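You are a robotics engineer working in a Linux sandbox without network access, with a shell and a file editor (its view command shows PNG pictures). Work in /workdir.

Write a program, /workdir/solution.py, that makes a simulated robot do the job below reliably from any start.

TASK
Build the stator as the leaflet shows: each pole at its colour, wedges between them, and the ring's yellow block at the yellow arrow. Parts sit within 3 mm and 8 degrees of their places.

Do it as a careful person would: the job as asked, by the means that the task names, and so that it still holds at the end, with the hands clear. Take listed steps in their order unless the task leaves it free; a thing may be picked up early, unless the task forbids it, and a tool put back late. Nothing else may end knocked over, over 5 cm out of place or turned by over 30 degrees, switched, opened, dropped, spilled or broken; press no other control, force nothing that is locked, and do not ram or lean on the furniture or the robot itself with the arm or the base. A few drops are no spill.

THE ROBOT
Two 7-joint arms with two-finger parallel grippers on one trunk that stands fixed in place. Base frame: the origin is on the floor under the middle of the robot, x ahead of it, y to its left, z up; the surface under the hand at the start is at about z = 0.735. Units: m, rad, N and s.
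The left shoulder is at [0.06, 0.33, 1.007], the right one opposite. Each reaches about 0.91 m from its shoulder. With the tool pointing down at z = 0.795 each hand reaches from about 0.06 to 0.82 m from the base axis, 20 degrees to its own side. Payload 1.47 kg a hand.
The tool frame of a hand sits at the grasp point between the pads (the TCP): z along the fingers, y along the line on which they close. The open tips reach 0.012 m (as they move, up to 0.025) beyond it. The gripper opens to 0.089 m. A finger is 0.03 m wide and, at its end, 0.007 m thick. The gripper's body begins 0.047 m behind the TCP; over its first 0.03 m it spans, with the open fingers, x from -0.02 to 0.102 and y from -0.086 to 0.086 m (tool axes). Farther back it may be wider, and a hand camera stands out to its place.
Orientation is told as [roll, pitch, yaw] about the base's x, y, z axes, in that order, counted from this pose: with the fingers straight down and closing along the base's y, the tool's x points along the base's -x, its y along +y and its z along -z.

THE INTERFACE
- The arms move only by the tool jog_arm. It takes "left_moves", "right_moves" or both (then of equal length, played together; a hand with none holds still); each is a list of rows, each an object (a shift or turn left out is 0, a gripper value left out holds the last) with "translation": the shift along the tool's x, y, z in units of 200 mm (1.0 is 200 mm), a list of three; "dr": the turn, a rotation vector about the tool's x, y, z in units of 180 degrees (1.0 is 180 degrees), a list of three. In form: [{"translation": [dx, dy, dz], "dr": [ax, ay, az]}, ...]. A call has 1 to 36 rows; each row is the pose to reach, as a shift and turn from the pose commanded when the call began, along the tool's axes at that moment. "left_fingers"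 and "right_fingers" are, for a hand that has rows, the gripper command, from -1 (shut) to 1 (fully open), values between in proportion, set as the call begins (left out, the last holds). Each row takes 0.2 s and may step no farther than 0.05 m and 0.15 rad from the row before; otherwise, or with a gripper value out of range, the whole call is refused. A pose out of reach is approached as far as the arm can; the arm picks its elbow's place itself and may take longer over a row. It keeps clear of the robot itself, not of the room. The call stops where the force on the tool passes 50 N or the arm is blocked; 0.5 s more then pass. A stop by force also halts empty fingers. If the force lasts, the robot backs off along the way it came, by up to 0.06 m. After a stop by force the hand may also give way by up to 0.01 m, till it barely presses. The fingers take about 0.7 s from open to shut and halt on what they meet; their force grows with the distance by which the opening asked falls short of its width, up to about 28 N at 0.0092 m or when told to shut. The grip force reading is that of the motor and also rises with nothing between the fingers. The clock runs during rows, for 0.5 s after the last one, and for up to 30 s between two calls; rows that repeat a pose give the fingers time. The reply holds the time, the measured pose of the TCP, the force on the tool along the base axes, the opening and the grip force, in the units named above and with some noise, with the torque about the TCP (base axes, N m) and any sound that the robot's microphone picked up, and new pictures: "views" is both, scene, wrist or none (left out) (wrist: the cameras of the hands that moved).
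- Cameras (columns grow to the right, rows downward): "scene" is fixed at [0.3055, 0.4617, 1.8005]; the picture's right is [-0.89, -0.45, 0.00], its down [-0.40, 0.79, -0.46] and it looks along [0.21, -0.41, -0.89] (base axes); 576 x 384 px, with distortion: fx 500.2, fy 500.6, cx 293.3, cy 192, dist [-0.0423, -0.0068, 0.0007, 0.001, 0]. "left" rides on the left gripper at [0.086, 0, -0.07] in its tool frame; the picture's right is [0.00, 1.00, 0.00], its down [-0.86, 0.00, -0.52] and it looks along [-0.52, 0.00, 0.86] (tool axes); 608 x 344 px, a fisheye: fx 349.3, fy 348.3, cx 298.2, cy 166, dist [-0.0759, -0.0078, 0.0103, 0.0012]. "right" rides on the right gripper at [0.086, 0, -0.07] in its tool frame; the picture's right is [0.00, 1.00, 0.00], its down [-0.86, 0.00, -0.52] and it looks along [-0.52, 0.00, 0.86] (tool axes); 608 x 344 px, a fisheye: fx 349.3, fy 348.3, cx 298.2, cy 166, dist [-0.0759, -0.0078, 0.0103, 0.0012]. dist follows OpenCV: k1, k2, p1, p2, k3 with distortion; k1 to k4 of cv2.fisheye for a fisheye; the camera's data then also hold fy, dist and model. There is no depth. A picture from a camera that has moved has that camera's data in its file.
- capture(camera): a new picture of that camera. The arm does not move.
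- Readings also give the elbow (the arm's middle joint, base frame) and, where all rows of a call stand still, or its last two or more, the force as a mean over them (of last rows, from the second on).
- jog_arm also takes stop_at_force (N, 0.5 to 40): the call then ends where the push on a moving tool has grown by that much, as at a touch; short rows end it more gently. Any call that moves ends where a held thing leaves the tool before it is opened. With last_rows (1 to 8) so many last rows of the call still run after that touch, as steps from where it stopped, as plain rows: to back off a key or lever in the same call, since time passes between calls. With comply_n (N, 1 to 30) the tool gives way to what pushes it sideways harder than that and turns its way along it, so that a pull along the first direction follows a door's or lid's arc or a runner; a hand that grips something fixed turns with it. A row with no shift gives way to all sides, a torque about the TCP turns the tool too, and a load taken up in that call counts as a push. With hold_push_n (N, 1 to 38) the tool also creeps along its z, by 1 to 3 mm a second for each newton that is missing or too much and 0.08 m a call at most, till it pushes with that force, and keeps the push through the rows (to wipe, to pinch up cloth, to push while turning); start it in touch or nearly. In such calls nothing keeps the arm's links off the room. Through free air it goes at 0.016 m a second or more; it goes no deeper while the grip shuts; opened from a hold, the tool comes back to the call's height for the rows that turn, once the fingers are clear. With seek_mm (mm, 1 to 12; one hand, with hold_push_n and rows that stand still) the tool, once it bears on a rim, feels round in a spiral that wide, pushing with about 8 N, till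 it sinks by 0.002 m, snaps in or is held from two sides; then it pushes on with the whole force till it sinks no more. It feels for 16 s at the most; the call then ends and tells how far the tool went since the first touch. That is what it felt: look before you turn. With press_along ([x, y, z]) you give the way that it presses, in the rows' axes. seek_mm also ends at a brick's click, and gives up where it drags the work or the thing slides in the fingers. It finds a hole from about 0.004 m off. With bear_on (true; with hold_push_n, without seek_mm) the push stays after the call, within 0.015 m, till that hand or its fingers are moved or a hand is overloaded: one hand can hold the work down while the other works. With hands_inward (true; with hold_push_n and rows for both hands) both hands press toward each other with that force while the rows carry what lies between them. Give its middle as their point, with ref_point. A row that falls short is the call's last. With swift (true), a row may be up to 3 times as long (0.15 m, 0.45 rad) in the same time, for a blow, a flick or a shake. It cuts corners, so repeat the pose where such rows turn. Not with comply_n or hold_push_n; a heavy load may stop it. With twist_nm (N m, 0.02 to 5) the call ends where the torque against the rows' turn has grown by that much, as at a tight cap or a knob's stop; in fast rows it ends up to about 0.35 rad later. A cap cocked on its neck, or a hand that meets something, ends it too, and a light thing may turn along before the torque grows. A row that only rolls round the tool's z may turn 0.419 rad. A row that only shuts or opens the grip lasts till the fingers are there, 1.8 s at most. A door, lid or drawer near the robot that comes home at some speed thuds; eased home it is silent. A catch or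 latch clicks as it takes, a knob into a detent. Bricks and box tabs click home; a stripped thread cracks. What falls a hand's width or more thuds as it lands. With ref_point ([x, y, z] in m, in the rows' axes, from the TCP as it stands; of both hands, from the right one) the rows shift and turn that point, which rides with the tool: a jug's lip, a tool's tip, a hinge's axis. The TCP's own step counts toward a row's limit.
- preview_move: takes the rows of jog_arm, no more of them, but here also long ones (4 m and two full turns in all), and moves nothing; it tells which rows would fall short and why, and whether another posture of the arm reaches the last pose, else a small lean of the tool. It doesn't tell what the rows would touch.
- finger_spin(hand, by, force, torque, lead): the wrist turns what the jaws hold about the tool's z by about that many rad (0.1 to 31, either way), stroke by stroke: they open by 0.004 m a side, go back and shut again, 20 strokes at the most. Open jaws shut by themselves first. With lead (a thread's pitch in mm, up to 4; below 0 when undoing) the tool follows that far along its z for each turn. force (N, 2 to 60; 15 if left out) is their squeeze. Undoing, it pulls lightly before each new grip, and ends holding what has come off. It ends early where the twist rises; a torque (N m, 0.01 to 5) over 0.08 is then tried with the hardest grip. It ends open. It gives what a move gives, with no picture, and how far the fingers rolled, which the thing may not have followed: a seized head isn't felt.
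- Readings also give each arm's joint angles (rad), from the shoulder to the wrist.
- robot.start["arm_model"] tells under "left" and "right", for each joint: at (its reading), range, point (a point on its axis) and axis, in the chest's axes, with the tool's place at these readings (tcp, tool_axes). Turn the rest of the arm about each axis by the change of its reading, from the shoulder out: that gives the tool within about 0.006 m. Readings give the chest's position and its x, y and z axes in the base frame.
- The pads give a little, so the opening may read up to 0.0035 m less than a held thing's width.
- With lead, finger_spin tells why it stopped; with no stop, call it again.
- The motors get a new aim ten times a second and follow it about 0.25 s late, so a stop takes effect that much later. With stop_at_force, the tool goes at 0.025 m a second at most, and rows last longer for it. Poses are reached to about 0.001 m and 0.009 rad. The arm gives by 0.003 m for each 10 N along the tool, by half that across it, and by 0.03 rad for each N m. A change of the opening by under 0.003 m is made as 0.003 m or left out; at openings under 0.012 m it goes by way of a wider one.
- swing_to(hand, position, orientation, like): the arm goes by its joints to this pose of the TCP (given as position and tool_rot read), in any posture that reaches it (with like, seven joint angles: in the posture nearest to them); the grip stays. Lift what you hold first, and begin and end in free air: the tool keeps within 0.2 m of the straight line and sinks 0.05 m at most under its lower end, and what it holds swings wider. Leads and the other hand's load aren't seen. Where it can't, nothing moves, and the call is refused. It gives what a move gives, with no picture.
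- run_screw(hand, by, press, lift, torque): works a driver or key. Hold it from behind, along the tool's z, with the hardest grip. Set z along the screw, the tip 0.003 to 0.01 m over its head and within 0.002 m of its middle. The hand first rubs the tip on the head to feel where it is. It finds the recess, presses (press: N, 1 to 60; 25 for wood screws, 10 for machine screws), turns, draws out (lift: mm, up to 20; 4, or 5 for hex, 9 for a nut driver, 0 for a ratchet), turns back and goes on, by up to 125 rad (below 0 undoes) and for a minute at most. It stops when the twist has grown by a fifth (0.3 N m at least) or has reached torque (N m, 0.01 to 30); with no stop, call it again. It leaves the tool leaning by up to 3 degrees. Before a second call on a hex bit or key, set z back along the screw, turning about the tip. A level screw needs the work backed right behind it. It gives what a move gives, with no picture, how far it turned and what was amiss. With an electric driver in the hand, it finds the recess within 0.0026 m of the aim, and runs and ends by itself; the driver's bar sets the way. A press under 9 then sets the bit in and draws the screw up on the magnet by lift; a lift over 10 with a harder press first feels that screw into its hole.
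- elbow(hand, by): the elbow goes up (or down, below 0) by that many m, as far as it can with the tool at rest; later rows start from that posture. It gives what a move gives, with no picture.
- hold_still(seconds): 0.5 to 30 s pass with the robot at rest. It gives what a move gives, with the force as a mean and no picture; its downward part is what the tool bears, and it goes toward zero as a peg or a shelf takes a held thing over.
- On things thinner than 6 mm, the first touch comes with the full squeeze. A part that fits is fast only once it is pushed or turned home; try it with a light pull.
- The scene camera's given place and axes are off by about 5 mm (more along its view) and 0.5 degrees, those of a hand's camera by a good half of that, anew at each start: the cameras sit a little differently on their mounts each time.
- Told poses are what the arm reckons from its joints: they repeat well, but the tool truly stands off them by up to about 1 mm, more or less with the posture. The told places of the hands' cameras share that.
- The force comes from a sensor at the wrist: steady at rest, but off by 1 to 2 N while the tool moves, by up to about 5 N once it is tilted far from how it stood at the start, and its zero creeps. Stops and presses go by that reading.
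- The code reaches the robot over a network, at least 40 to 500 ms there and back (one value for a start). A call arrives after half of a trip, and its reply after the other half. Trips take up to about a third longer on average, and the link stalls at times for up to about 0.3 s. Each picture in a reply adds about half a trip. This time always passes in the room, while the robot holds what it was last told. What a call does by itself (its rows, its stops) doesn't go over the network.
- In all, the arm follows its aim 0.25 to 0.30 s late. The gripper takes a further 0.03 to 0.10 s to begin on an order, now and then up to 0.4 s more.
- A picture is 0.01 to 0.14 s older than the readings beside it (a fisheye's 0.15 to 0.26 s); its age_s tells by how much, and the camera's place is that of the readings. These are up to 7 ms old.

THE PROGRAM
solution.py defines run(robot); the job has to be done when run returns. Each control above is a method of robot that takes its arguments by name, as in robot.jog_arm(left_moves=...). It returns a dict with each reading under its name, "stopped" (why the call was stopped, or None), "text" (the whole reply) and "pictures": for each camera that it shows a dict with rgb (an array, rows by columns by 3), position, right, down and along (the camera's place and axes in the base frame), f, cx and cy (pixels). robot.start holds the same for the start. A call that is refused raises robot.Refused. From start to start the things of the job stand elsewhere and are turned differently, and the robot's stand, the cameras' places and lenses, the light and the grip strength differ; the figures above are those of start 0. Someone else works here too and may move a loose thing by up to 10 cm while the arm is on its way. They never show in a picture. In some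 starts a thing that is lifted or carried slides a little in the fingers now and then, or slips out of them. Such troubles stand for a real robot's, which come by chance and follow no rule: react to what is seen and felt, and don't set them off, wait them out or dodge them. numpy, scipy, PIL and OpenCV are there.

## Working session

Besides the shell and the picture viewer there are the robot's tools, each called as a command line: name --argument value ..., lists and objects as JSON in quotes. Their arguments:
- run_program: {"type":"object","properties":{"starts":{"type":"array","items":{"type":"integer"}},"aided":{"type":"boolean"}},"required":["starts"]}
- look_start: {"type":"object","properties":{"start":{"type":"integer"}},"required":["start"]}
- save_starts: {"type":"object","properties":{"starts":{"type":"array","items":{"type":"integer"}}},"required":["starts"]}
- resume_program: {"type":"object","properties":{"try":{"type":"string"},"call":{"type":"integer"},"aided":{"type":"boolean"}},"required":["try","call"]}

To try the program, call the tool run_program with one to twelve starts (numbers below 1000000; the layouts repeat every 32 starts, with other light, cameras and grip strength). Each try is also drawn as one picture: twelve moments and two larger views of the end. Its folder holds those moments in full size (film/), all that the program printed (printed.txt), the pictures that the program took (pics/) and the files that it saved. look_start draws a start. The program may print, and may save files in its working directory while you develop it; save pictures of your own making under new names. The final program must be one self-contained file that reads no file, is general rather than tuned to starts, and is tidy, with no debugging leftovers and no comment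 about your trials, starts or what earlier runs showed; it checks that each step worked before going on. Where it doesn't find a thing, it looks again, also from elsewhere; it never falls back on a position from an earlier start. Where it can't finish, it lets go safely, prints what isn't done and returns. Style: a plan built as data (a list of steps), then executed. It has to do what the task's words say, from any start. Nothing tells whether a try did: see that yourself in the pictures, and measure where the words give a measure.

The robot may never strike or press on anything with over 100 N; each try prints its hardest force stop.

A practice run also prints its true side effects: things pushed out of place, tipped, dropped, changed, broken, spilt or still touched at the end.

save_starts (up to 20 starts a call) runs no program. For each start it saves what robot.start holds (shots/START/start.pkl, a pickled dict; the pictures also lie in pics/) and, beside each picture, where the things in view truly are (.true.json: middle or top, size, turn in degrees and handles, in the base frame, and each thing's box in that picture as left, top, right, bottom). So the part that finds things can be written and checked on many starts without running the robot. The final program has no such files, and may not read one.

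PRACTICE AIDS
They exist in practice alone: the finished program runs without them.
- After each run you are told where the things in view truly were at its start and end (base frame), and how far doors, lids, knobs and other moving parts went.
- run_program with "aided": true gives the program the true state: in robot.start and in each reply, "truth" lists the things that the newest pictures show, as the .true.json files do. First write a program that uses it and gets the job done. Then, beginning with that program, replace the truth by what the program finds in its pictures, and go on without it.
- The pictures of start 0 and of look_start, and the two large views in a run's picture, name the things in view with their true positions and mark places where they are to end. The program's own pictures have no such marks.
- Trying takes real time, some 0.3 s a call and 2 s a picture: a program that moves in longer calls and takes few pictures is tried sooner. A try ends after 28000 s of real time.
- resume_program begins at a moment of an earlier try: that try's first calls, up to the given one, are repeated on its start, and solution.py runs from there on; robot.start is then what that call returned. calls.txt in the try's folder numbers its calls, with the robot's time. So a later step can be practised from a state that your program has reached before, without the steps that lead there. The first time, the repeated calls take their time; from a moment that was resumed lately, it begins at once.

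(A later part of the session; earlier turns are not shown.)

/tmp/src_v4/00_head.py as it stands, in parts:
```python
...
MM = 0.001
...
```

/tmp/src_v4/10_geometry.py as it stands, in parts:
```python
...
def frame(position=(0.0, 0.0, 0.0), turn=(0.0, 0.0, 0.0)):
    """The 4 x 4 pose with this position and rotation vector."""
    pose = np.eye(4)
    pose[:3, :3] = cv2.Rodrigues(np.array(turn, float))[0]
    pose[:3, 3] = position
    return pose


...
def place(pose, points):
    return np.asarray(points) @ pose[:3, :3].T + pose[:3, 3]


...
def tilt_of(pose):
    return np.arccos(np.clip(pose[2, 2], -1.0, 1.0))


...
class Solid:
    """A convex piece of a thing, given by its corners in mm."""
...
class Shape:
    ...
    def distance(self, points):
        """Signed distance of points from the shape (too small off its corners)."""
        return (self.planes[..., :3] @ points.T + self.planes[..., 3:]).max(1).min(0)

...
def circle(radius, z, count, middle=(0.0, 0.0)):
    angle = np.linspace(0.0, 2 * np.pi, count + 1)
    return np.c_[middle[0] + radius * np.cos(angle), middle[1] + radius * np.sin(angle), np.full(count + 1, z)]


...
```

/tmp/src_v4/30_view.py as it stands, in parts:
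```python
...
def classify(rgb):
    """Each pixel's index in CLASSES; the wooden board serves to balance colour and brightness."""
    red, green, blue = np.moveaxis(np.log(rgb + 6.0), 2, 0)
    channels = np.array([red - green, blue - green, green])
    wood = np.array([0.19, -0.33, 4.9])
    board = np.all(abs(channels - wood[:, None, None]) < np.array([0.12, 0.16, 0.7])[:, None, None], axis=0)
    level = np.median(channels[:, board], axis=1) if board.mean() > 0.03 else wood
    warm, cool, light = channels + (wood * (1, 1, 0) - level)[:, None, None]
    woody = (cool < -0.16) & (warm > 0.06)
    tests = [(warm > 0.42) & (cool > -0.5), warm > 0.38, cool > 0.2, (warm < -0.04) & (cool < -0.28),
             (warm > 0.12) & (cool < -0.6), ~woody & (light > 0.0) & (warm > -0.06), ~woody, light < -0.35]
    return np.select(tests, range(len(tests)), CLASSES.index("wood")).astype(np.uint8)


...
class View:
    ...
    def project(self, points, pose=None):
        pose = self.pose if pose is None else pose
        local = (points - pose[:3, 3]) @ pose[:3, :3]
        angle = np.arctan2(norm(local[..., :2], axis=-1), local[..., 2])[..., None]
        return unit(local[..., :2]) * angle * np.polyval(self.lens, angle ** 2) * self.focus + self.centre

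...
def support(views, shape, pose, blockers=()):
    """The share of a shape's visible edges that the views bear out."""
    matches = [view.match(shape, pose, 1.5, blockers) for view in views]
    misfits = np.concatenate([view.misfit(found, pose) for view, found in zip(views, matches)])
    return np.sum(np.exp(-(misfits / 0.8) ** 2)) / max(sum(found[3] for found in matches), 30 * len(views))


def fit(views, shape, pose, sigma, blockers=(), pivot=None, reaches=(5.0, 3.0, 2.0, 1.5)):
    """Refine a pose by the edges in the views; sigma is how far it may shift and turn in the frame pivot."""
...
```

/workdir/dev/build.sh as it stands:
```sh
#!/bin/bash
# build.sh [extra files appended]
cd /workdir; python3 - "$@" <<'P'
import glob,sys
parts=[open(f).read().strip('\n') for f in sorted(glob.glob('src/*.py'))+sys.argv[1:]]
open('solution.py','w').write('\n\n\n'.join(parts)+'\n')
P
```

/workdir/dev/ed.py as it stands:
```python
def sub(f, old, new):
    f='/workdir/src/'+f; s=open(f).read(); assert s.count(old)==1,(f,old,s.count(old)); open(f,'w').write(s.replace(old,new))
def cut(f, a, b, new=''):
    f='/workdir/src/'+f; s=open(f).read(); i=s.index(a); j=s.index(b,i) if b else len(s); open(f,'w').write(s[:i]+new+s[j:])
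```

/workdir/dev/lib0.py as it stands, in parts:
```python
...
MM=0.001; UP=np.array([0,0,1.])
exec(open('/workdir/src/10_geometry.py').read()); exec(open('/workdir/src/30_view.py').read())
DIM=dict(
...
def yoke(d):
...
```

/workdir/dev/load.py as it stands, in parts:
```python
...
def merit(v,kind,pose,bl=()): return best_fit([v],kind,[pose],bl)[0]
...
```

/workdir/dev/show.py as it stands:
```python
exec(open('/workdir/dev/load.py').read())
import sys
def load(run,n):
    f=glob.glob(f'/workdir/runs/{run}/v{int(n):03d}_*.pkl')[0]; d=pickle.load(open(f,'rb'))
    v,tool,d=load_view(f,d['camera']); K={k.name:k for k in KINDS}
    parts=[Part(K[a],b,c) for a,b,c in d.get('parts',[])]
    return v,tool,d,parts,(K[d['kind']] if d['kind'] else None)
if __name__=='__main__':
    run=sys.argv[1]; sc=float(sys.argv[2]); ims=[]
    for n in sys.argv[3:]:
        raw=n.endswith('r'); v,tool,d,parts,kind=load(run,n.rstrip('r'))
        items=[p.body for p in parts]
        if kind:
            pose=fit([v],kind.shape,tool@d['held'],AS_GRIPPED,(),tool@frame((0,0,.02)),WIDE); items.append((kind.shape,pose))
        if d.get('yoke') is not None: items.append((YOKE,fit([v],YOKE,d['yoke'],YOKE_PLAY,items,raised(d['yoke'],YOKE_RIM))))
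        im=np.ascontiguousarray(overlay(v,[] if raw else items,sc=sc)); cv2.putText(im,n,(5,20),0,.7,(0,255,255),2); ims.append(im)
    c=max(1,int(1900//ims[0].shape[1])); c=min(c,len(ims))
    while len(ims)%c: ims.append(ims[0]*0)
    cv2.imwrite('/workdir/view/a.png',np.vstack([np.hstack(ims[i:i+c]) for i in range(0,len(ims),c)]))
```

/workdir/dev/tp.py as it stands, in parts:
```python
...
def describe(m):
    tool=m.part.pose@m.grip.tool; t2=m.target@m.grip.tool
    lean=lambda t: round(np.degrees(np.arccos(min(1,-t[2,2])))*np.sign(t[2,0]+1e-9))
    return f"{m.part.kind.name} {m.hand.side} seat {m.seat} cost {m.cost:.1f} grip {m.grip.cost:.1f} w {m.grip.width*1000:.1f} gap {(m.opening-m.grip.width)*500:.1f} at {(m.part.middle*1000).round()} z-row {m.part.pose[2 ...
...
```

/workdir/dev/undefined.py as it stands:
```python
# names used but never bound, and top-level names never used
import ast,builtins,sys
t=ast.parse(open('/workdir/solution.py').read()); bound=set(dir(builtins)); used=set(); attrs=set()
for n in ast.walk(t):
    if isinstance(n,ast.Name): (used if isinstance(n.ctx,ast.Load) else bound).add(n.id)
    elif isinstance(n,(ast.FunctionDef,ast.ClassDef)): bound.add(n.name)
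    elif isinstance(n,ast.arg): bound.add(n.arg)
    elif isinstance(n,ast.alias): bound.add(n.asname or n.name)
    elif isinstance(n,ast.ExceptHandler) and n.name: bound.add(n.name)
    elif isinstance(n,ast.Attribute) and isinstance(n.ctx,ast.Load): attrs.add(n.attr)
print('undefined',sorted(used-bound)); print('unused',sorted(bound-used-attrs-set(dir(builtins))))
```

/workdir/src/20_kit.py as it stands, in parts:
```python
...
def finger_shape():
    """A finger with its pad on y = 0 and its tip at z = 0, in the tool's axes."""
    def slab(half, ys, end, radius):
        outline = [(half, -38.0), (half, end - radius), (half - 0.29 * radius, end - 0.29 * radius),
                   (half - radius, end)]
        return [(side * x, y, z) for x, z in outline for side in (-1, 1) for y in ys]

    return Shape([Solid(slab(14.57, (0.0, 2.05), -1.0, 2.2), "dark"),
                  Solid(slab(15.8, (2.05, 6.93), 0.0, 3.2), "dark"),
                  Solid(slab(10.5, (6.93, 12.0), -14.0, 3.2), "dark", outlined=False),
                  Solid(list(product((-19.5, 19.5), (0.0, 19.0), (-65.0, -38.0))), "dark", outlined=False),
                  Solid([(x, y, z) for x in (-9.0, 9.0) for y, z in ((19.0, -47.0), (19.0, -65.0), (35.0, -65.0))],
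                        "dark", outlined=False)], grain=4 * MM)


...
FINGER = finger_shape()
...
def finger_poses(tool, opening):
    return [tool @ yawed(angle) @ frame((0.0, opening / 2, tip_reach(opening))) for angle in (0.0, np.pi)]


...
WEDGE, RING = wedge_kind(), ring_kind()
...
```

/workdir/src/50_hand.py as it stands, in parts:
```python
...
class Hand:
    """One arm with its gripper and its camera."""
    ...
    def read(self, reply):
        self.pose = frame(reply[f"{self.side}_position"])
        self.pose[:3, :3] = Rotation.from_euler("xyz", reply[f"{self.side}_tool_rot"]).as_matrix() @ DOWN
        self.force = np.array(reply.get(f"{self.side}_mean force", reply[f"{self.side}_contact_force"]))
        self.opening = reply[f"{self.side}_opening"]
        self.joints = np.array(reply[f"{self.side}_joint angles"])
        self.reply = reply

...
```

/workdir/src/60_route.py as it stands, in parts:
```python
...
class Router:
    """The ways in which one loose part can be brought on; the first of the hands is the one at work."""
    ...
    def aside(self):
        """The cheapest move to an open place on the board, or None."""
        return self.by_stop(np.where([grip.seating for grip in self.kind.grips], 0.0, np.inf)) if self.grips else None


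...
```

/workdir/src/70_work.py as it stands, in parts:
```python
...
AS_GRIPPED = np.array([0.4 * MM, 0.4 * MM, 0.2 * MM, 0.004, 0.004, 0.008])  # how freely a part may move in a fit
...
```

```bash
cd /workdir; export OMP_NUM_THREADS=1; cat > /tmp/c.py <<'P'
exec(open('/workdir/dev/tp.py').read().split("if __name__=='__main__':\n  for")[0])
np.set_printoptions(precision=1,suppress=True,linewidth=200)
C={'238':(35,'right',[610,-6,822.6]),'244':(39,'left',[654.1,6.9,819.3]),'232':(33,'left',[610.3,9.2,840.5])}
for s in sys.argv[1:]:
    n,side,stop=C[s]
    class R: start=pickle.load(open(f'/workdir/shots/{int(s)%32}/start.pkl','rb'))
    v,tool,d,parts,kind=load(f'021_start{s}',n); yoke=d['yoke']
    hands=[Hand(R,x,parts) for x in('left','right')]; hands.sort(key=lambda h:h.side!=side)
    p=[p for p in parts if p.seat is None and norm((p.middle-yoke[:3,3])[:2])<0.08][0]
    m=Router(hands,yoke,parts,p,True).aside(); print(s,describe(m)); T=p.pose@m.grip.tool; print(' goal',T[:3,3]*1000,'stop',stop,'opening',m.opening*1000,'z',T[:3,2]*100)
    T[:3,3]=np.array(stop)/1000
    for F in finger_poses(T,m.opening):
        for q in parts:
            if q.seat is None and q is not p: continue
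            P=place(inv(F)@q.pose,np.vstack([q.kind.shape.edge,q.kind.shape.skin])); dist=FINGER.distance(P)
            if dist.min()<0.004: print('   ',q.kind.name,'gap',round(dist.min()*1000,1),'finger frame',P[dist.argmin()]*1000,'part frame',place(inv(q.pose)@F,P[dist.argmin()])*1000)
P
python3 /tmp/c.py 238 232 > /tmp/o1 & python3 /tmp/c.py 244 > /tmp/o2; wait; cat /tmp/o1 /tmp/o2
```

```text
238 wedge right seat None cost 14.0 grip 2.1 w 23.0 gap 2.0 at [613.  -8. 791.] z-row [0.3 0.5 0.8] lean 3 -> [493. 212. 748.] [0. 0. 1.] lean -30
 goal [609.6  -6.6 817.7] stop [610, -6, 822.6] opening 26.960041150090696 z [ -4.7   3.3 -99.8]
    red pole gap 2.9 finger frame [-18.7   9.6  -2.7] part frame [-16.8  -0.4  40.7]
    wedge gap 3.9 finger frame [-15.5  -3.9   2. ] part frame [  7.8 -11.6  41.6]
    blue pole gap 1.5 finger frame [17.3  7.5 -7.7] part frame [-16.8 -13.7  44. ]
    wedge gap 1.2 finger frame [ 7.5 -1.2  0.2] part frame [-7.8  5.6 39.1]
232 wedge left seat None cost 16.9 grip 3.9 w 25.0 gap 2.0 at [620.  11. 792.] z-row [-0.  0.  1.] lean 8 -> [536. 213. 748.] [0. 0. 1.] lean 8
 goal [609.9   9.9 837.3] stop [610.3, 9.2, 840.5] opening 28.958519664147914 z [ 12.    7.5 -99. ]
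    wedge gap 2.8 finger frame [ 9.1 -2.8  1.3] part frame [-7.8  5.6 55.7]
    white pole gap 2.6 finger frame [-9.3  9.5  1.8] part frame [-11.7  -8.8  55.2]
    wedge gap 1.2 finger frame [-7.2 -1.2 -2.4] part frame [  7.8 -13.9  59.5]
244 wedge left seat None cost 27.3 grip 8.0 w 31.5 gap 2.0 at [656.  13. 789.] z-row [0.6 0.  0.8] lean 5 -> [542. 298. 747.] [0. 0. 1.] lean -31
 goal [653.5   6.8 815. ] stop [654.1, 6.9, 819.3] opening 35.542794782382536 z [ -6.8  -6.3 -99.6]
    white pole gap 1.2 finger frame [-17.    7.9  -5.2] part frame [-16.8  14.4  40.8]
    blue pole gap 3.6 finger frame [-11.2  15.6 -12.7] part frame [-12.9 -15.4  49. ]
    wedge gap 2.3 finger frame [-7.9 -2.3  1.1] part frame [  7.8 -13.9  33.1]
    red pole gap 1.6 finger frame [ 17.4   7.6 -10.1] part frame [-16.8  -7.6  44. ]
    wedge gap 3.0 finger frame [ 11.3  -3.  -22.3] part frame [ 7.8 13.9 59.5]
```

```bash
cd /workdir; export OMP_NUM_THREADS=1; python3 - <<'P'
exec(open('/workdir/dev/tp.py').read().split("if __name__=='__main__':\n  for")[0])
s=open('/tmp/c.py').read()
s=s[:s.index("    for F in finger_poses")]+'''    for k,F in enumerate(finger_poses(T,m.opening)):
        for q in parts:
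            if q.seat is None or q.kind is WEDGE: continue
            X=inv(F)@q.pose; pin=place(X,(-0.00487,0,0.075))*1000
            if pin[1]>0: print('   f',k,q.kind.name,'pin',pin,'block',place(X,[(-.01165,y,.0648) for y in(-.0088,.0088)]).ravel()*1000,'flange',place(X,[(-.01285,y,.0528) for y in(-.0154,.0154)]).ravel()*1000,'shoe',place(X,[(-.0168,y,.044) for y in(-.016,.016)]).ravel()*1000)
'''
open('/tmp/c2.py','w').write(s)
P
python3 /tmp/c2.py 238 232 > /tmp/o1 & python3 /tmp/c2.py 244 > /tmp/o2; wait; cat /tmp/o1 /tmp/o2; python3 dev/show.py 021_start238 2 33r >/dev/null; python3 - <<'P'
import cv2
a=cv2.imread('/workdir/runs/021_start238/film.png'); print(a.shape)
P
ls runs/021_start238/film runs/021_start238/pics | head -30
```

```text
238 wedge right seat None cost 14.0 grip 2.1 w 23.0 gap 2.0 at [613.  -8. 791.] z-row [0.3 0.5 0.8] lean 3 -> [493. 212. 748.] [0. 0. 1.] lean -30
 goal [609.6  -6.6 817.7] stop [610, -6, 822.6] opening 26.960041150090696 z [ -4.7   3.3 -99.8]
   f 0 red pole pin [-26.4  17.9 -37.1] block [-26.7   6.6 -27.3 -16.3  20.7 -26.4] flange [-30.3   0.2 -15.6 -12.   25.  -14. ] shoe [-27.9  -2.9  -6.7  -8.9  22.8  -5.1]
   f 0 white pole pin [ 13.8  34.7 -36.2] block [  3.8  28.7 -26.7  21.2  26.6 -25.8] flange [ -3.6  28.  -15.1  27.   24.3 -13.6] shoe [-5.1 23.9 -6.5 26.6 20.1 -4.9]
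   f 0 blue pole pin [ 48.2   8.4 -35. ] block [ 38.   13.5 -25.1  44.9  -2.6 -25.2] flange [ 33.7  18.8 -13.2  45.8  -9.5 -13.3] shoe [ 29.4  17.6  -4.6  42.  -11.8  -4.8]
   f 1 red pole pin [-42.9   8.  -35.7] block [-42.3  -2.9 -25.3 -31.7  11.2 -26.2] flange [-44.7  -8.6 -13.  -26.2  16.  -14.5] shoe [-41.5 -11.2  -4.3 -22.2  14.3  -5.9]
   f 1 white pole pin [ -3.3  26.2 -38.8] block [-12.3  20.7 -28.    5.1  18.6 -28.9] flange [-18.4  20.4 -15.6  12.2  16.8 -17.2] shoe [-18.9  16.7  -6.7  12.8  12.9  -8.4]
232 wedge left seat None cost 16.9 grip 3.9 w 25.0 gap 2.0 at [620.  11. 792.] z-row [-0.  0.  1.] lean 8 -> [536. 213. 748.] [0. 0. 1.] lean 8
 goal [609.9   9.9 837.3] stop [610.3, 9.2, 840.5] opening 28.958519664147914 z [ 12.    7.5 -99. ]
   f 0 white pole pin [-32.7  29.4 -25.4] block [-38.7  19.4 -15.9 -23.2  27.4 -13.8] flange [-45.6  15.3  -4.7 -18.5  29.4  -1.1] shoe [-45.5  11.5   4.2 -17.3  26.2   8. ]
   f 0 blue pole pin [ 11.6  26.2 -17.5] block [-0.8 25.4 -9.1 13.9 16.  -6.7] flange [-8.7 28.1  1.9 17.  11.6  6. ] shoe [-12.6  25.2  10.2  14.1   8.1  14.5]
   f 1 white pole pin [ -7.3  19.7 -18.5] block [-10.6   9.6  -7.8   4.9  17.7  -9.9] flange [-14.2   5.4   4.8  12.8  19.7   1.2] shoe [-11.8   1.6  13.3  16.4  16.4   9.6]
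   f 1 blue pole pin [ 35.6  18.4 -24.2] block [ 26.   17.3 -12.6  40.6   7.8 -14.8] flange [21.6 19.7  0.2 47.2  3.  -3.7] shoe [20.2 16.6  9.2 46.8 -0.8  5.2]
244 wedge left seat None cost 27.3 grip 8.0 w 31.5 gap 2.0 at [656.  13. 789.] z-row [0.6 0.  0.8] lean 5 -> [542. 298. 747.] [0. 0. 1.] lean -31
 goal [653.5   6.8 815. ] stop [654.1, 6.9, 819.3] opening 35.542794782382536 z [ -6.8  -6.3 -99.6]
   f 0 red pole pin [ 44.9   5.3 -34. ] block [ 33.6   8.8 -24.6  43.1  -6.1 -24.3] flange [ 28.1  13.3 -12.9  44.6 -12.7 -12.3] shoe [ 23.7  11.3  -4.5  40.8 -15.6  -3.9]
   f 0 white pole pin [-31.1   1.7 -40.9] block [-30.   -9.6 -30.9 -22.    6.1 -29.7] flange [-32.9 -16.4 -19.4 -19.   11.  -17.2] shoe [-30.5 -19.  -10.4 -16.    9.4  -8.2]
   f 0 blue pole pin [  6.   25.2 -36.9] block [ -3.3  17.7 -27.8  14.2  18.6 -26.2] flange [-10.9  15.8 -16.5  19.7  17.3 -13.7] shoe [-12.1  11.5  -7.9  19.7  13.1  -5. ]
   f 1 red pole pin [ 28.9   6.7 -42.1] block [ 19.4  10.7 -31.2  28.8  -4.1 -31.6] flange [ 15.8  16.  -19.   32.4  -9.9 -19.6] shoe [ 12.9  14.7  -9.9  30.1 -12.3 -10.5]
   f 1 white pole pin [-48.   3. -37.] block [-45.   -7.6 -26.7 -37.    8.  -27.9] flange [-45.9 -13.7 -14.4 -31.8  13.7 -16.5] shoe [-41.8 -15.8  -5.8 -27.3  12.7  -8. ]
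   f 1 blue pole pin [ -9.9  26.8 -38.7] block [-17.4  20.  -27.5   0.1  20.8 -29.1] flange [-22.9  18.8 -15.    7.8  20.4 -17.6] shoe [-22.5  15.1  -6.1   9.3  16.8  -8.8]
(1000, 1280, 3)
runs/021_start238/film:
00_0s.png
01_26s.png
02_50s.png
03_72s.png
04_97s.png
05_125s.png
06_161s.png
07_209s.png
08_262s.png
09_313s.png
10_414s.png
11_488s.png

runs/021_start238/pics:
000_left.json
000_left.png
000_right.json
000_right.png
000_scene.json
000_scene.png
004_left.json
004_left.png
006_left.json
006_left.png
009_left.json
009_left.png
012_left.json
012_left.png
014_left.json
```

```bash
cd /workdir; export OMP_NUM_THREADS=1; python3 - <<'P'
exec(open('/workdir/dev/show.py').read().split("if __name__")[0])
ims=[]; want=[0.016,0.03,0.088]
fs=sorted(glob.glob('/workdir/runs/021_start235/v*_left.pkl'))[5:]
for w in want:
    best=None
    for f in fs:
        v,tool,d,parts,kind=load('021_start235',f.split('/')[-1][1:4]); o=d['left_opening']
        if abs(o-w)>0.003: continue
        F=finger_poses(tool,o)[0]; u=v.project(place(F,(0.008,0.012,-0.012)))
        b=cv2.getRectSubPix(v.rgb,(30,30),tuple(u+(18,-10))).mean()
        if best is None or b>best[0]: best=(b,v,F,u,o)
    b,v,F,u,o=best; sc=5
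    im=cv2.resize((255*(v.rgb/255).clip(0,1)**0.55).astype(np.uint8),None,fx=sc,fy=sc,interpolation=cv2.INTER_CUBIC)[:,:,::-1].copy()
    for p,c in (((10.5,12,-14),(0,0,255)),((5,14,-8),(0,255,0)),((5,7,-8),(0,255,0)),((10.5,7,-14),(0,0,255)),((19.5,19,-38),(255,0,0)),((15.8,6.93,-3.2),(255,255,0))):
        cv2.circle(im,tuple(((v.project(place(F,np.array(p)*MM))+.5)*sc).astype(int)),4,c,-1)
    x,y=(u*sc).astype(int); ims.append(cv2.copyMakeBorder(im,400,400,400,400,0)[y+200:y+1000,x+130:x+730]); print(o)
cv2.imwrite('/workdir/view/a.png',np.hstack(ims))
P
```

```text
0.018
0.0275
0.0887
```

View /workdir/view/a.png

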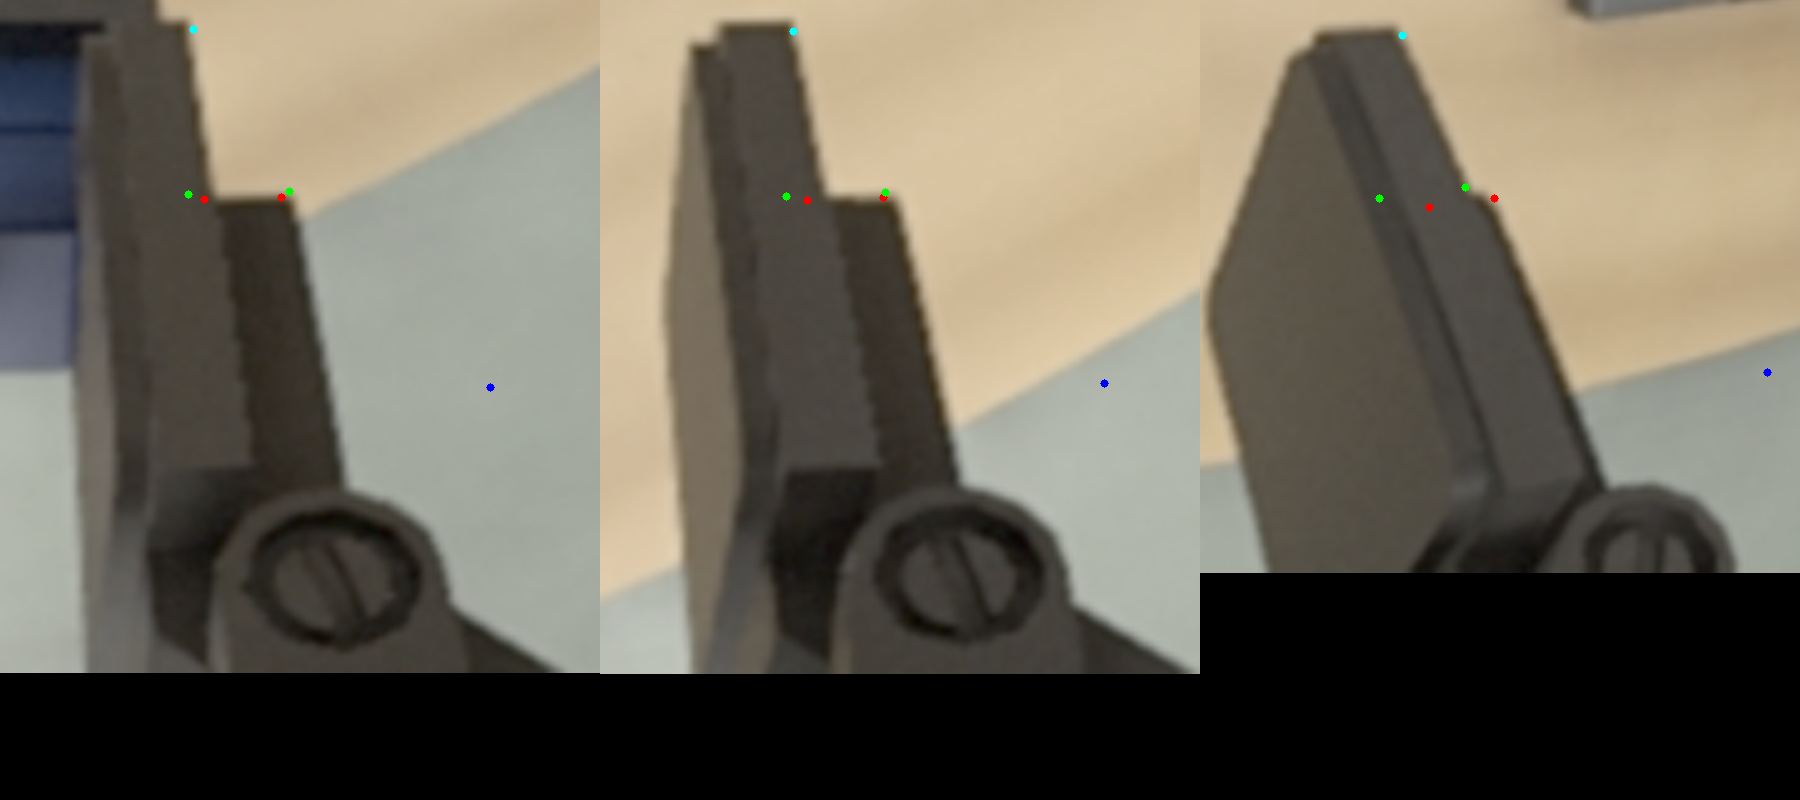

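```bash
cd /workdir; export OMP_NUM_THREADS=1; cat dev/t5.py | head -30; python3 dev/t5.py 0 6 16 18 23 29 30 > /tmp/t5_old.txt 2>&1 & python3 - <<'P'
import time; time.sleep(3)
exec(open('/workdir/dev/ed.py').read())
sub('20_kit.py','''                  Solid(slab(10.5, (6.93, 12.0), -14.0, 3.2), "dark", outlined=False),''','''                  Solid(slab(12.6, (6.93,), 0.0, 0.0) + slab(8.0, (14.0,), -10.0, 0.0), "dark", outlined=False),''')
sub('30_view.py','''    tests = [(warm > 0.42) & (cool > -0.5), warm > 0.38, cool > 0.2, (warm < -0.04) & (cool < -0.28),
''','''    greenish = (warm < -0.04) & ((cool < -0.28) | (warm + cool < -0.38))
    tests = [(warm > 0.42) & (cool > -0.5), warm > 0.38, cool > 0.2, greenish,
''')
P
python3 dev/t5.py 0 6 16 18 23 29 30 > /tmp/t5_new.txt 2>&1; wait; cat /tmp/t5_new.txt | cut -c1-250; diff /tmp/t5_old.txt /tmp/t5_new.txt | cut -c1-250
```

```text
exec(open('/workdir/dev/load.py').read())
import json,sys
for s in map(int,sys.argv[1:] or range(32)):
    class R: start=pickle.load(open(f'shots/{s}/start.pkl','rb'))
    things={}
    for f in glob.glob(f'shots/{s}/pics/*.true.json'):
        for t in json.load(open(f))['things']: things[t['name'],tuple(t['centre'])]=t
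    yoke,parts=truth_parts(things.values())
    if len(parts)<13: print(s,'only',len(parts))
    if yoke is None: yoke=frame([p for p in parts if p.kind is RING][0].pose[:3,3]-(0.07,-0.215,0.01))
    hands=[Hand(R,x,parts) for x in('left','right')]; out=[]; t=time.time()
    for kind in [RED,RED,WHITE,WHITE,BLUE,BLUE]+[WEDGE]*6+[RING]:
        for k in range(3):
            m=next_move(hands,yoke,parts,kind,None)
            if m is None: out.append('NONE'); break
            hands.sort(key=lambda h:h is not m.hand)
            sp=min(m.hand.reach(raised(p@m.grip.tool,CLEAR_Z-p[2,3]))[0] for p in (m.part.pose,m.target))
            out.append(f"{m.hand.side[0]}{np.degrees(np.arccos(-m.grip.tool[2,2])):.0f}"+(f"({sp/MM:.0f})" if sp<.025 else '')+('*' if m.seat is None else ''))
            m.part.seat=m.seat; m.part.pose=m.target if m.seat is None else yoke@kind.seats[m.seat]
            if m.seat is not None: break
    print(s,yoke[:2,3].round(2),' '.join(out),round(time.time()-t))
0 [0.6  0.05] l0 l10 l0 l0 l0 l0 l0 l0 l20 l0 l20 l30 l30 2
6 [ 0.7 -0.1] r20 l40 l30 l20* r30 r40 r30 r0 r0 r20 r20 r30 r40(23) r0 6
16 [ 0.7  -0.05] l20 l40(22) l20 l30 l20 l0* l30 l30 r0 r20 r20 r20 r40(17) r10 25
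18 [ 0.7  -0.05] l30 l30 l40 l10* l30 l20 l30 l30 r0 r20 r20 r20 r40(16) r10 15
23 [ 0.65 -0.1 ] l20 r40 r30 l20 l10 l0* l30 l30 r0 r0 r0 r0 r20 r0 6
29 [ 0.7  -0.05] l30 l30 l20 l30 l20 l30 l30 r0 r20 r20 r20 r40(16) r10 15
30 [ 0.7  -0.05] l40 l40(22) l30 l10* l30 l20 l0* l30 l30 r0 r20 r20 r20 r40(16) r10 17
4c4
< 18 [ 0.7  -0.05] l30 l30 l40 l10* l30 l20 l30 l30 r0 r20 r20 r20 r40(16) r10 17
---
> 18 [ 0.7  -0.05] l30 l30 l40 l10* l30 l20 l30 l30 r0 r20 r20 r20 r40(16) r10 15
7c7
< 30 [ 0.7  -0.05] l40 l40(22) l30 l10* l30 l20 l0* l30 l30 r0 r20 r20 r20 r40(16) r10 18
---
> 30 [ 0.7  -0.05] l40 l40(22) l30 l10* l30 l20 l0* l30 l30 r0 r20 r20 r20 r40(16) r10 17
```

```bash
cd /workdir; export OMP_NUM_THREADS=1; cat > dev/th.py <<'P'
# th.py : in-hand merits over saved views
exec(open('/workdir/dev/show.py').read().split("if __name__")[0])
import re,collections
res=collections.defaultdict(list)
for run in sorted(glob.glob('/workdir/runs/0'+(sys.argv[1] if len(sys.argv)>1 else '2*'))):
    L=open(run+'/log.txt').read()
    for n,m in re.findall(r'\[v(\d+)\] t=[\d.]+\n  in hand ([\d.]+)',L):
        if float(m)>0.52: continue
        v,tool,d,parts,kind=load(run.split('/')[-1],n); pose=fit([v],kind.shape,tool@d['held'],AS_GRIPPED,(),tool@frame((0,0,.02)))
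        print(run.split('/')[-1],n,kind.name,'was',m,'now',round(merit(v,kind,pose),2),'support',round(support([v],kind.shape,pose),2),'lean',round(np.degrees(np.pi-tilt_of(d['held']))))
P
python3 dev/th.py '2*'; python3 dev/th.py '13*'
```

```text
020_start215 018 white pole was 0.51 now 0.51 support 0.52 lean 30
020_start215 071 wedge was 0.5 now 0.08 support 0.08 lean 105
020_start215 086 wedge was 0.51 now 0.05 support 0.06 lean 60
020_start221 037 blue pole was 0.47 now 0.05 support 0.2 lean 11
020_start221 085 wedge was 0.12 now 0.57 support 0.57 lean 40
021_start235 038 wedge was 0.0 now 0.48 support 0.48 lean 40
021_start241 087 wedge was 0.39 now 0.24 support 0.24 lean 37
021_start241 101 wedge was 0.16 now 0.61 support 0.61 lean 40
021_start241 105 wedge was 0.26 now 0.61 support 0.61 lean 40
021_start241 109 wedge was 0.23 now 0.69 support 0.69 lean 40
021_start241 113 wedge was 0.2 now 0.57 support 0.57 lean 40
021_start244 021 white pole was 0.47 now 0.47 support 0.5 lean 20
013_start110 017 white pole was 0.5 now 0.5 support 0.57 lean 10
013_start111 048 wedge was 0.51 now 0.74 support 0.74 lean 40
013_start127 020 white pole was 0.51 now 0.37 support 0.41 lean 10
```

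```bash
cd /workdir; dev/build.sh dev/debug.py; python3 dev/undefined.py
```

```text
undefined []
unused ['_']
```

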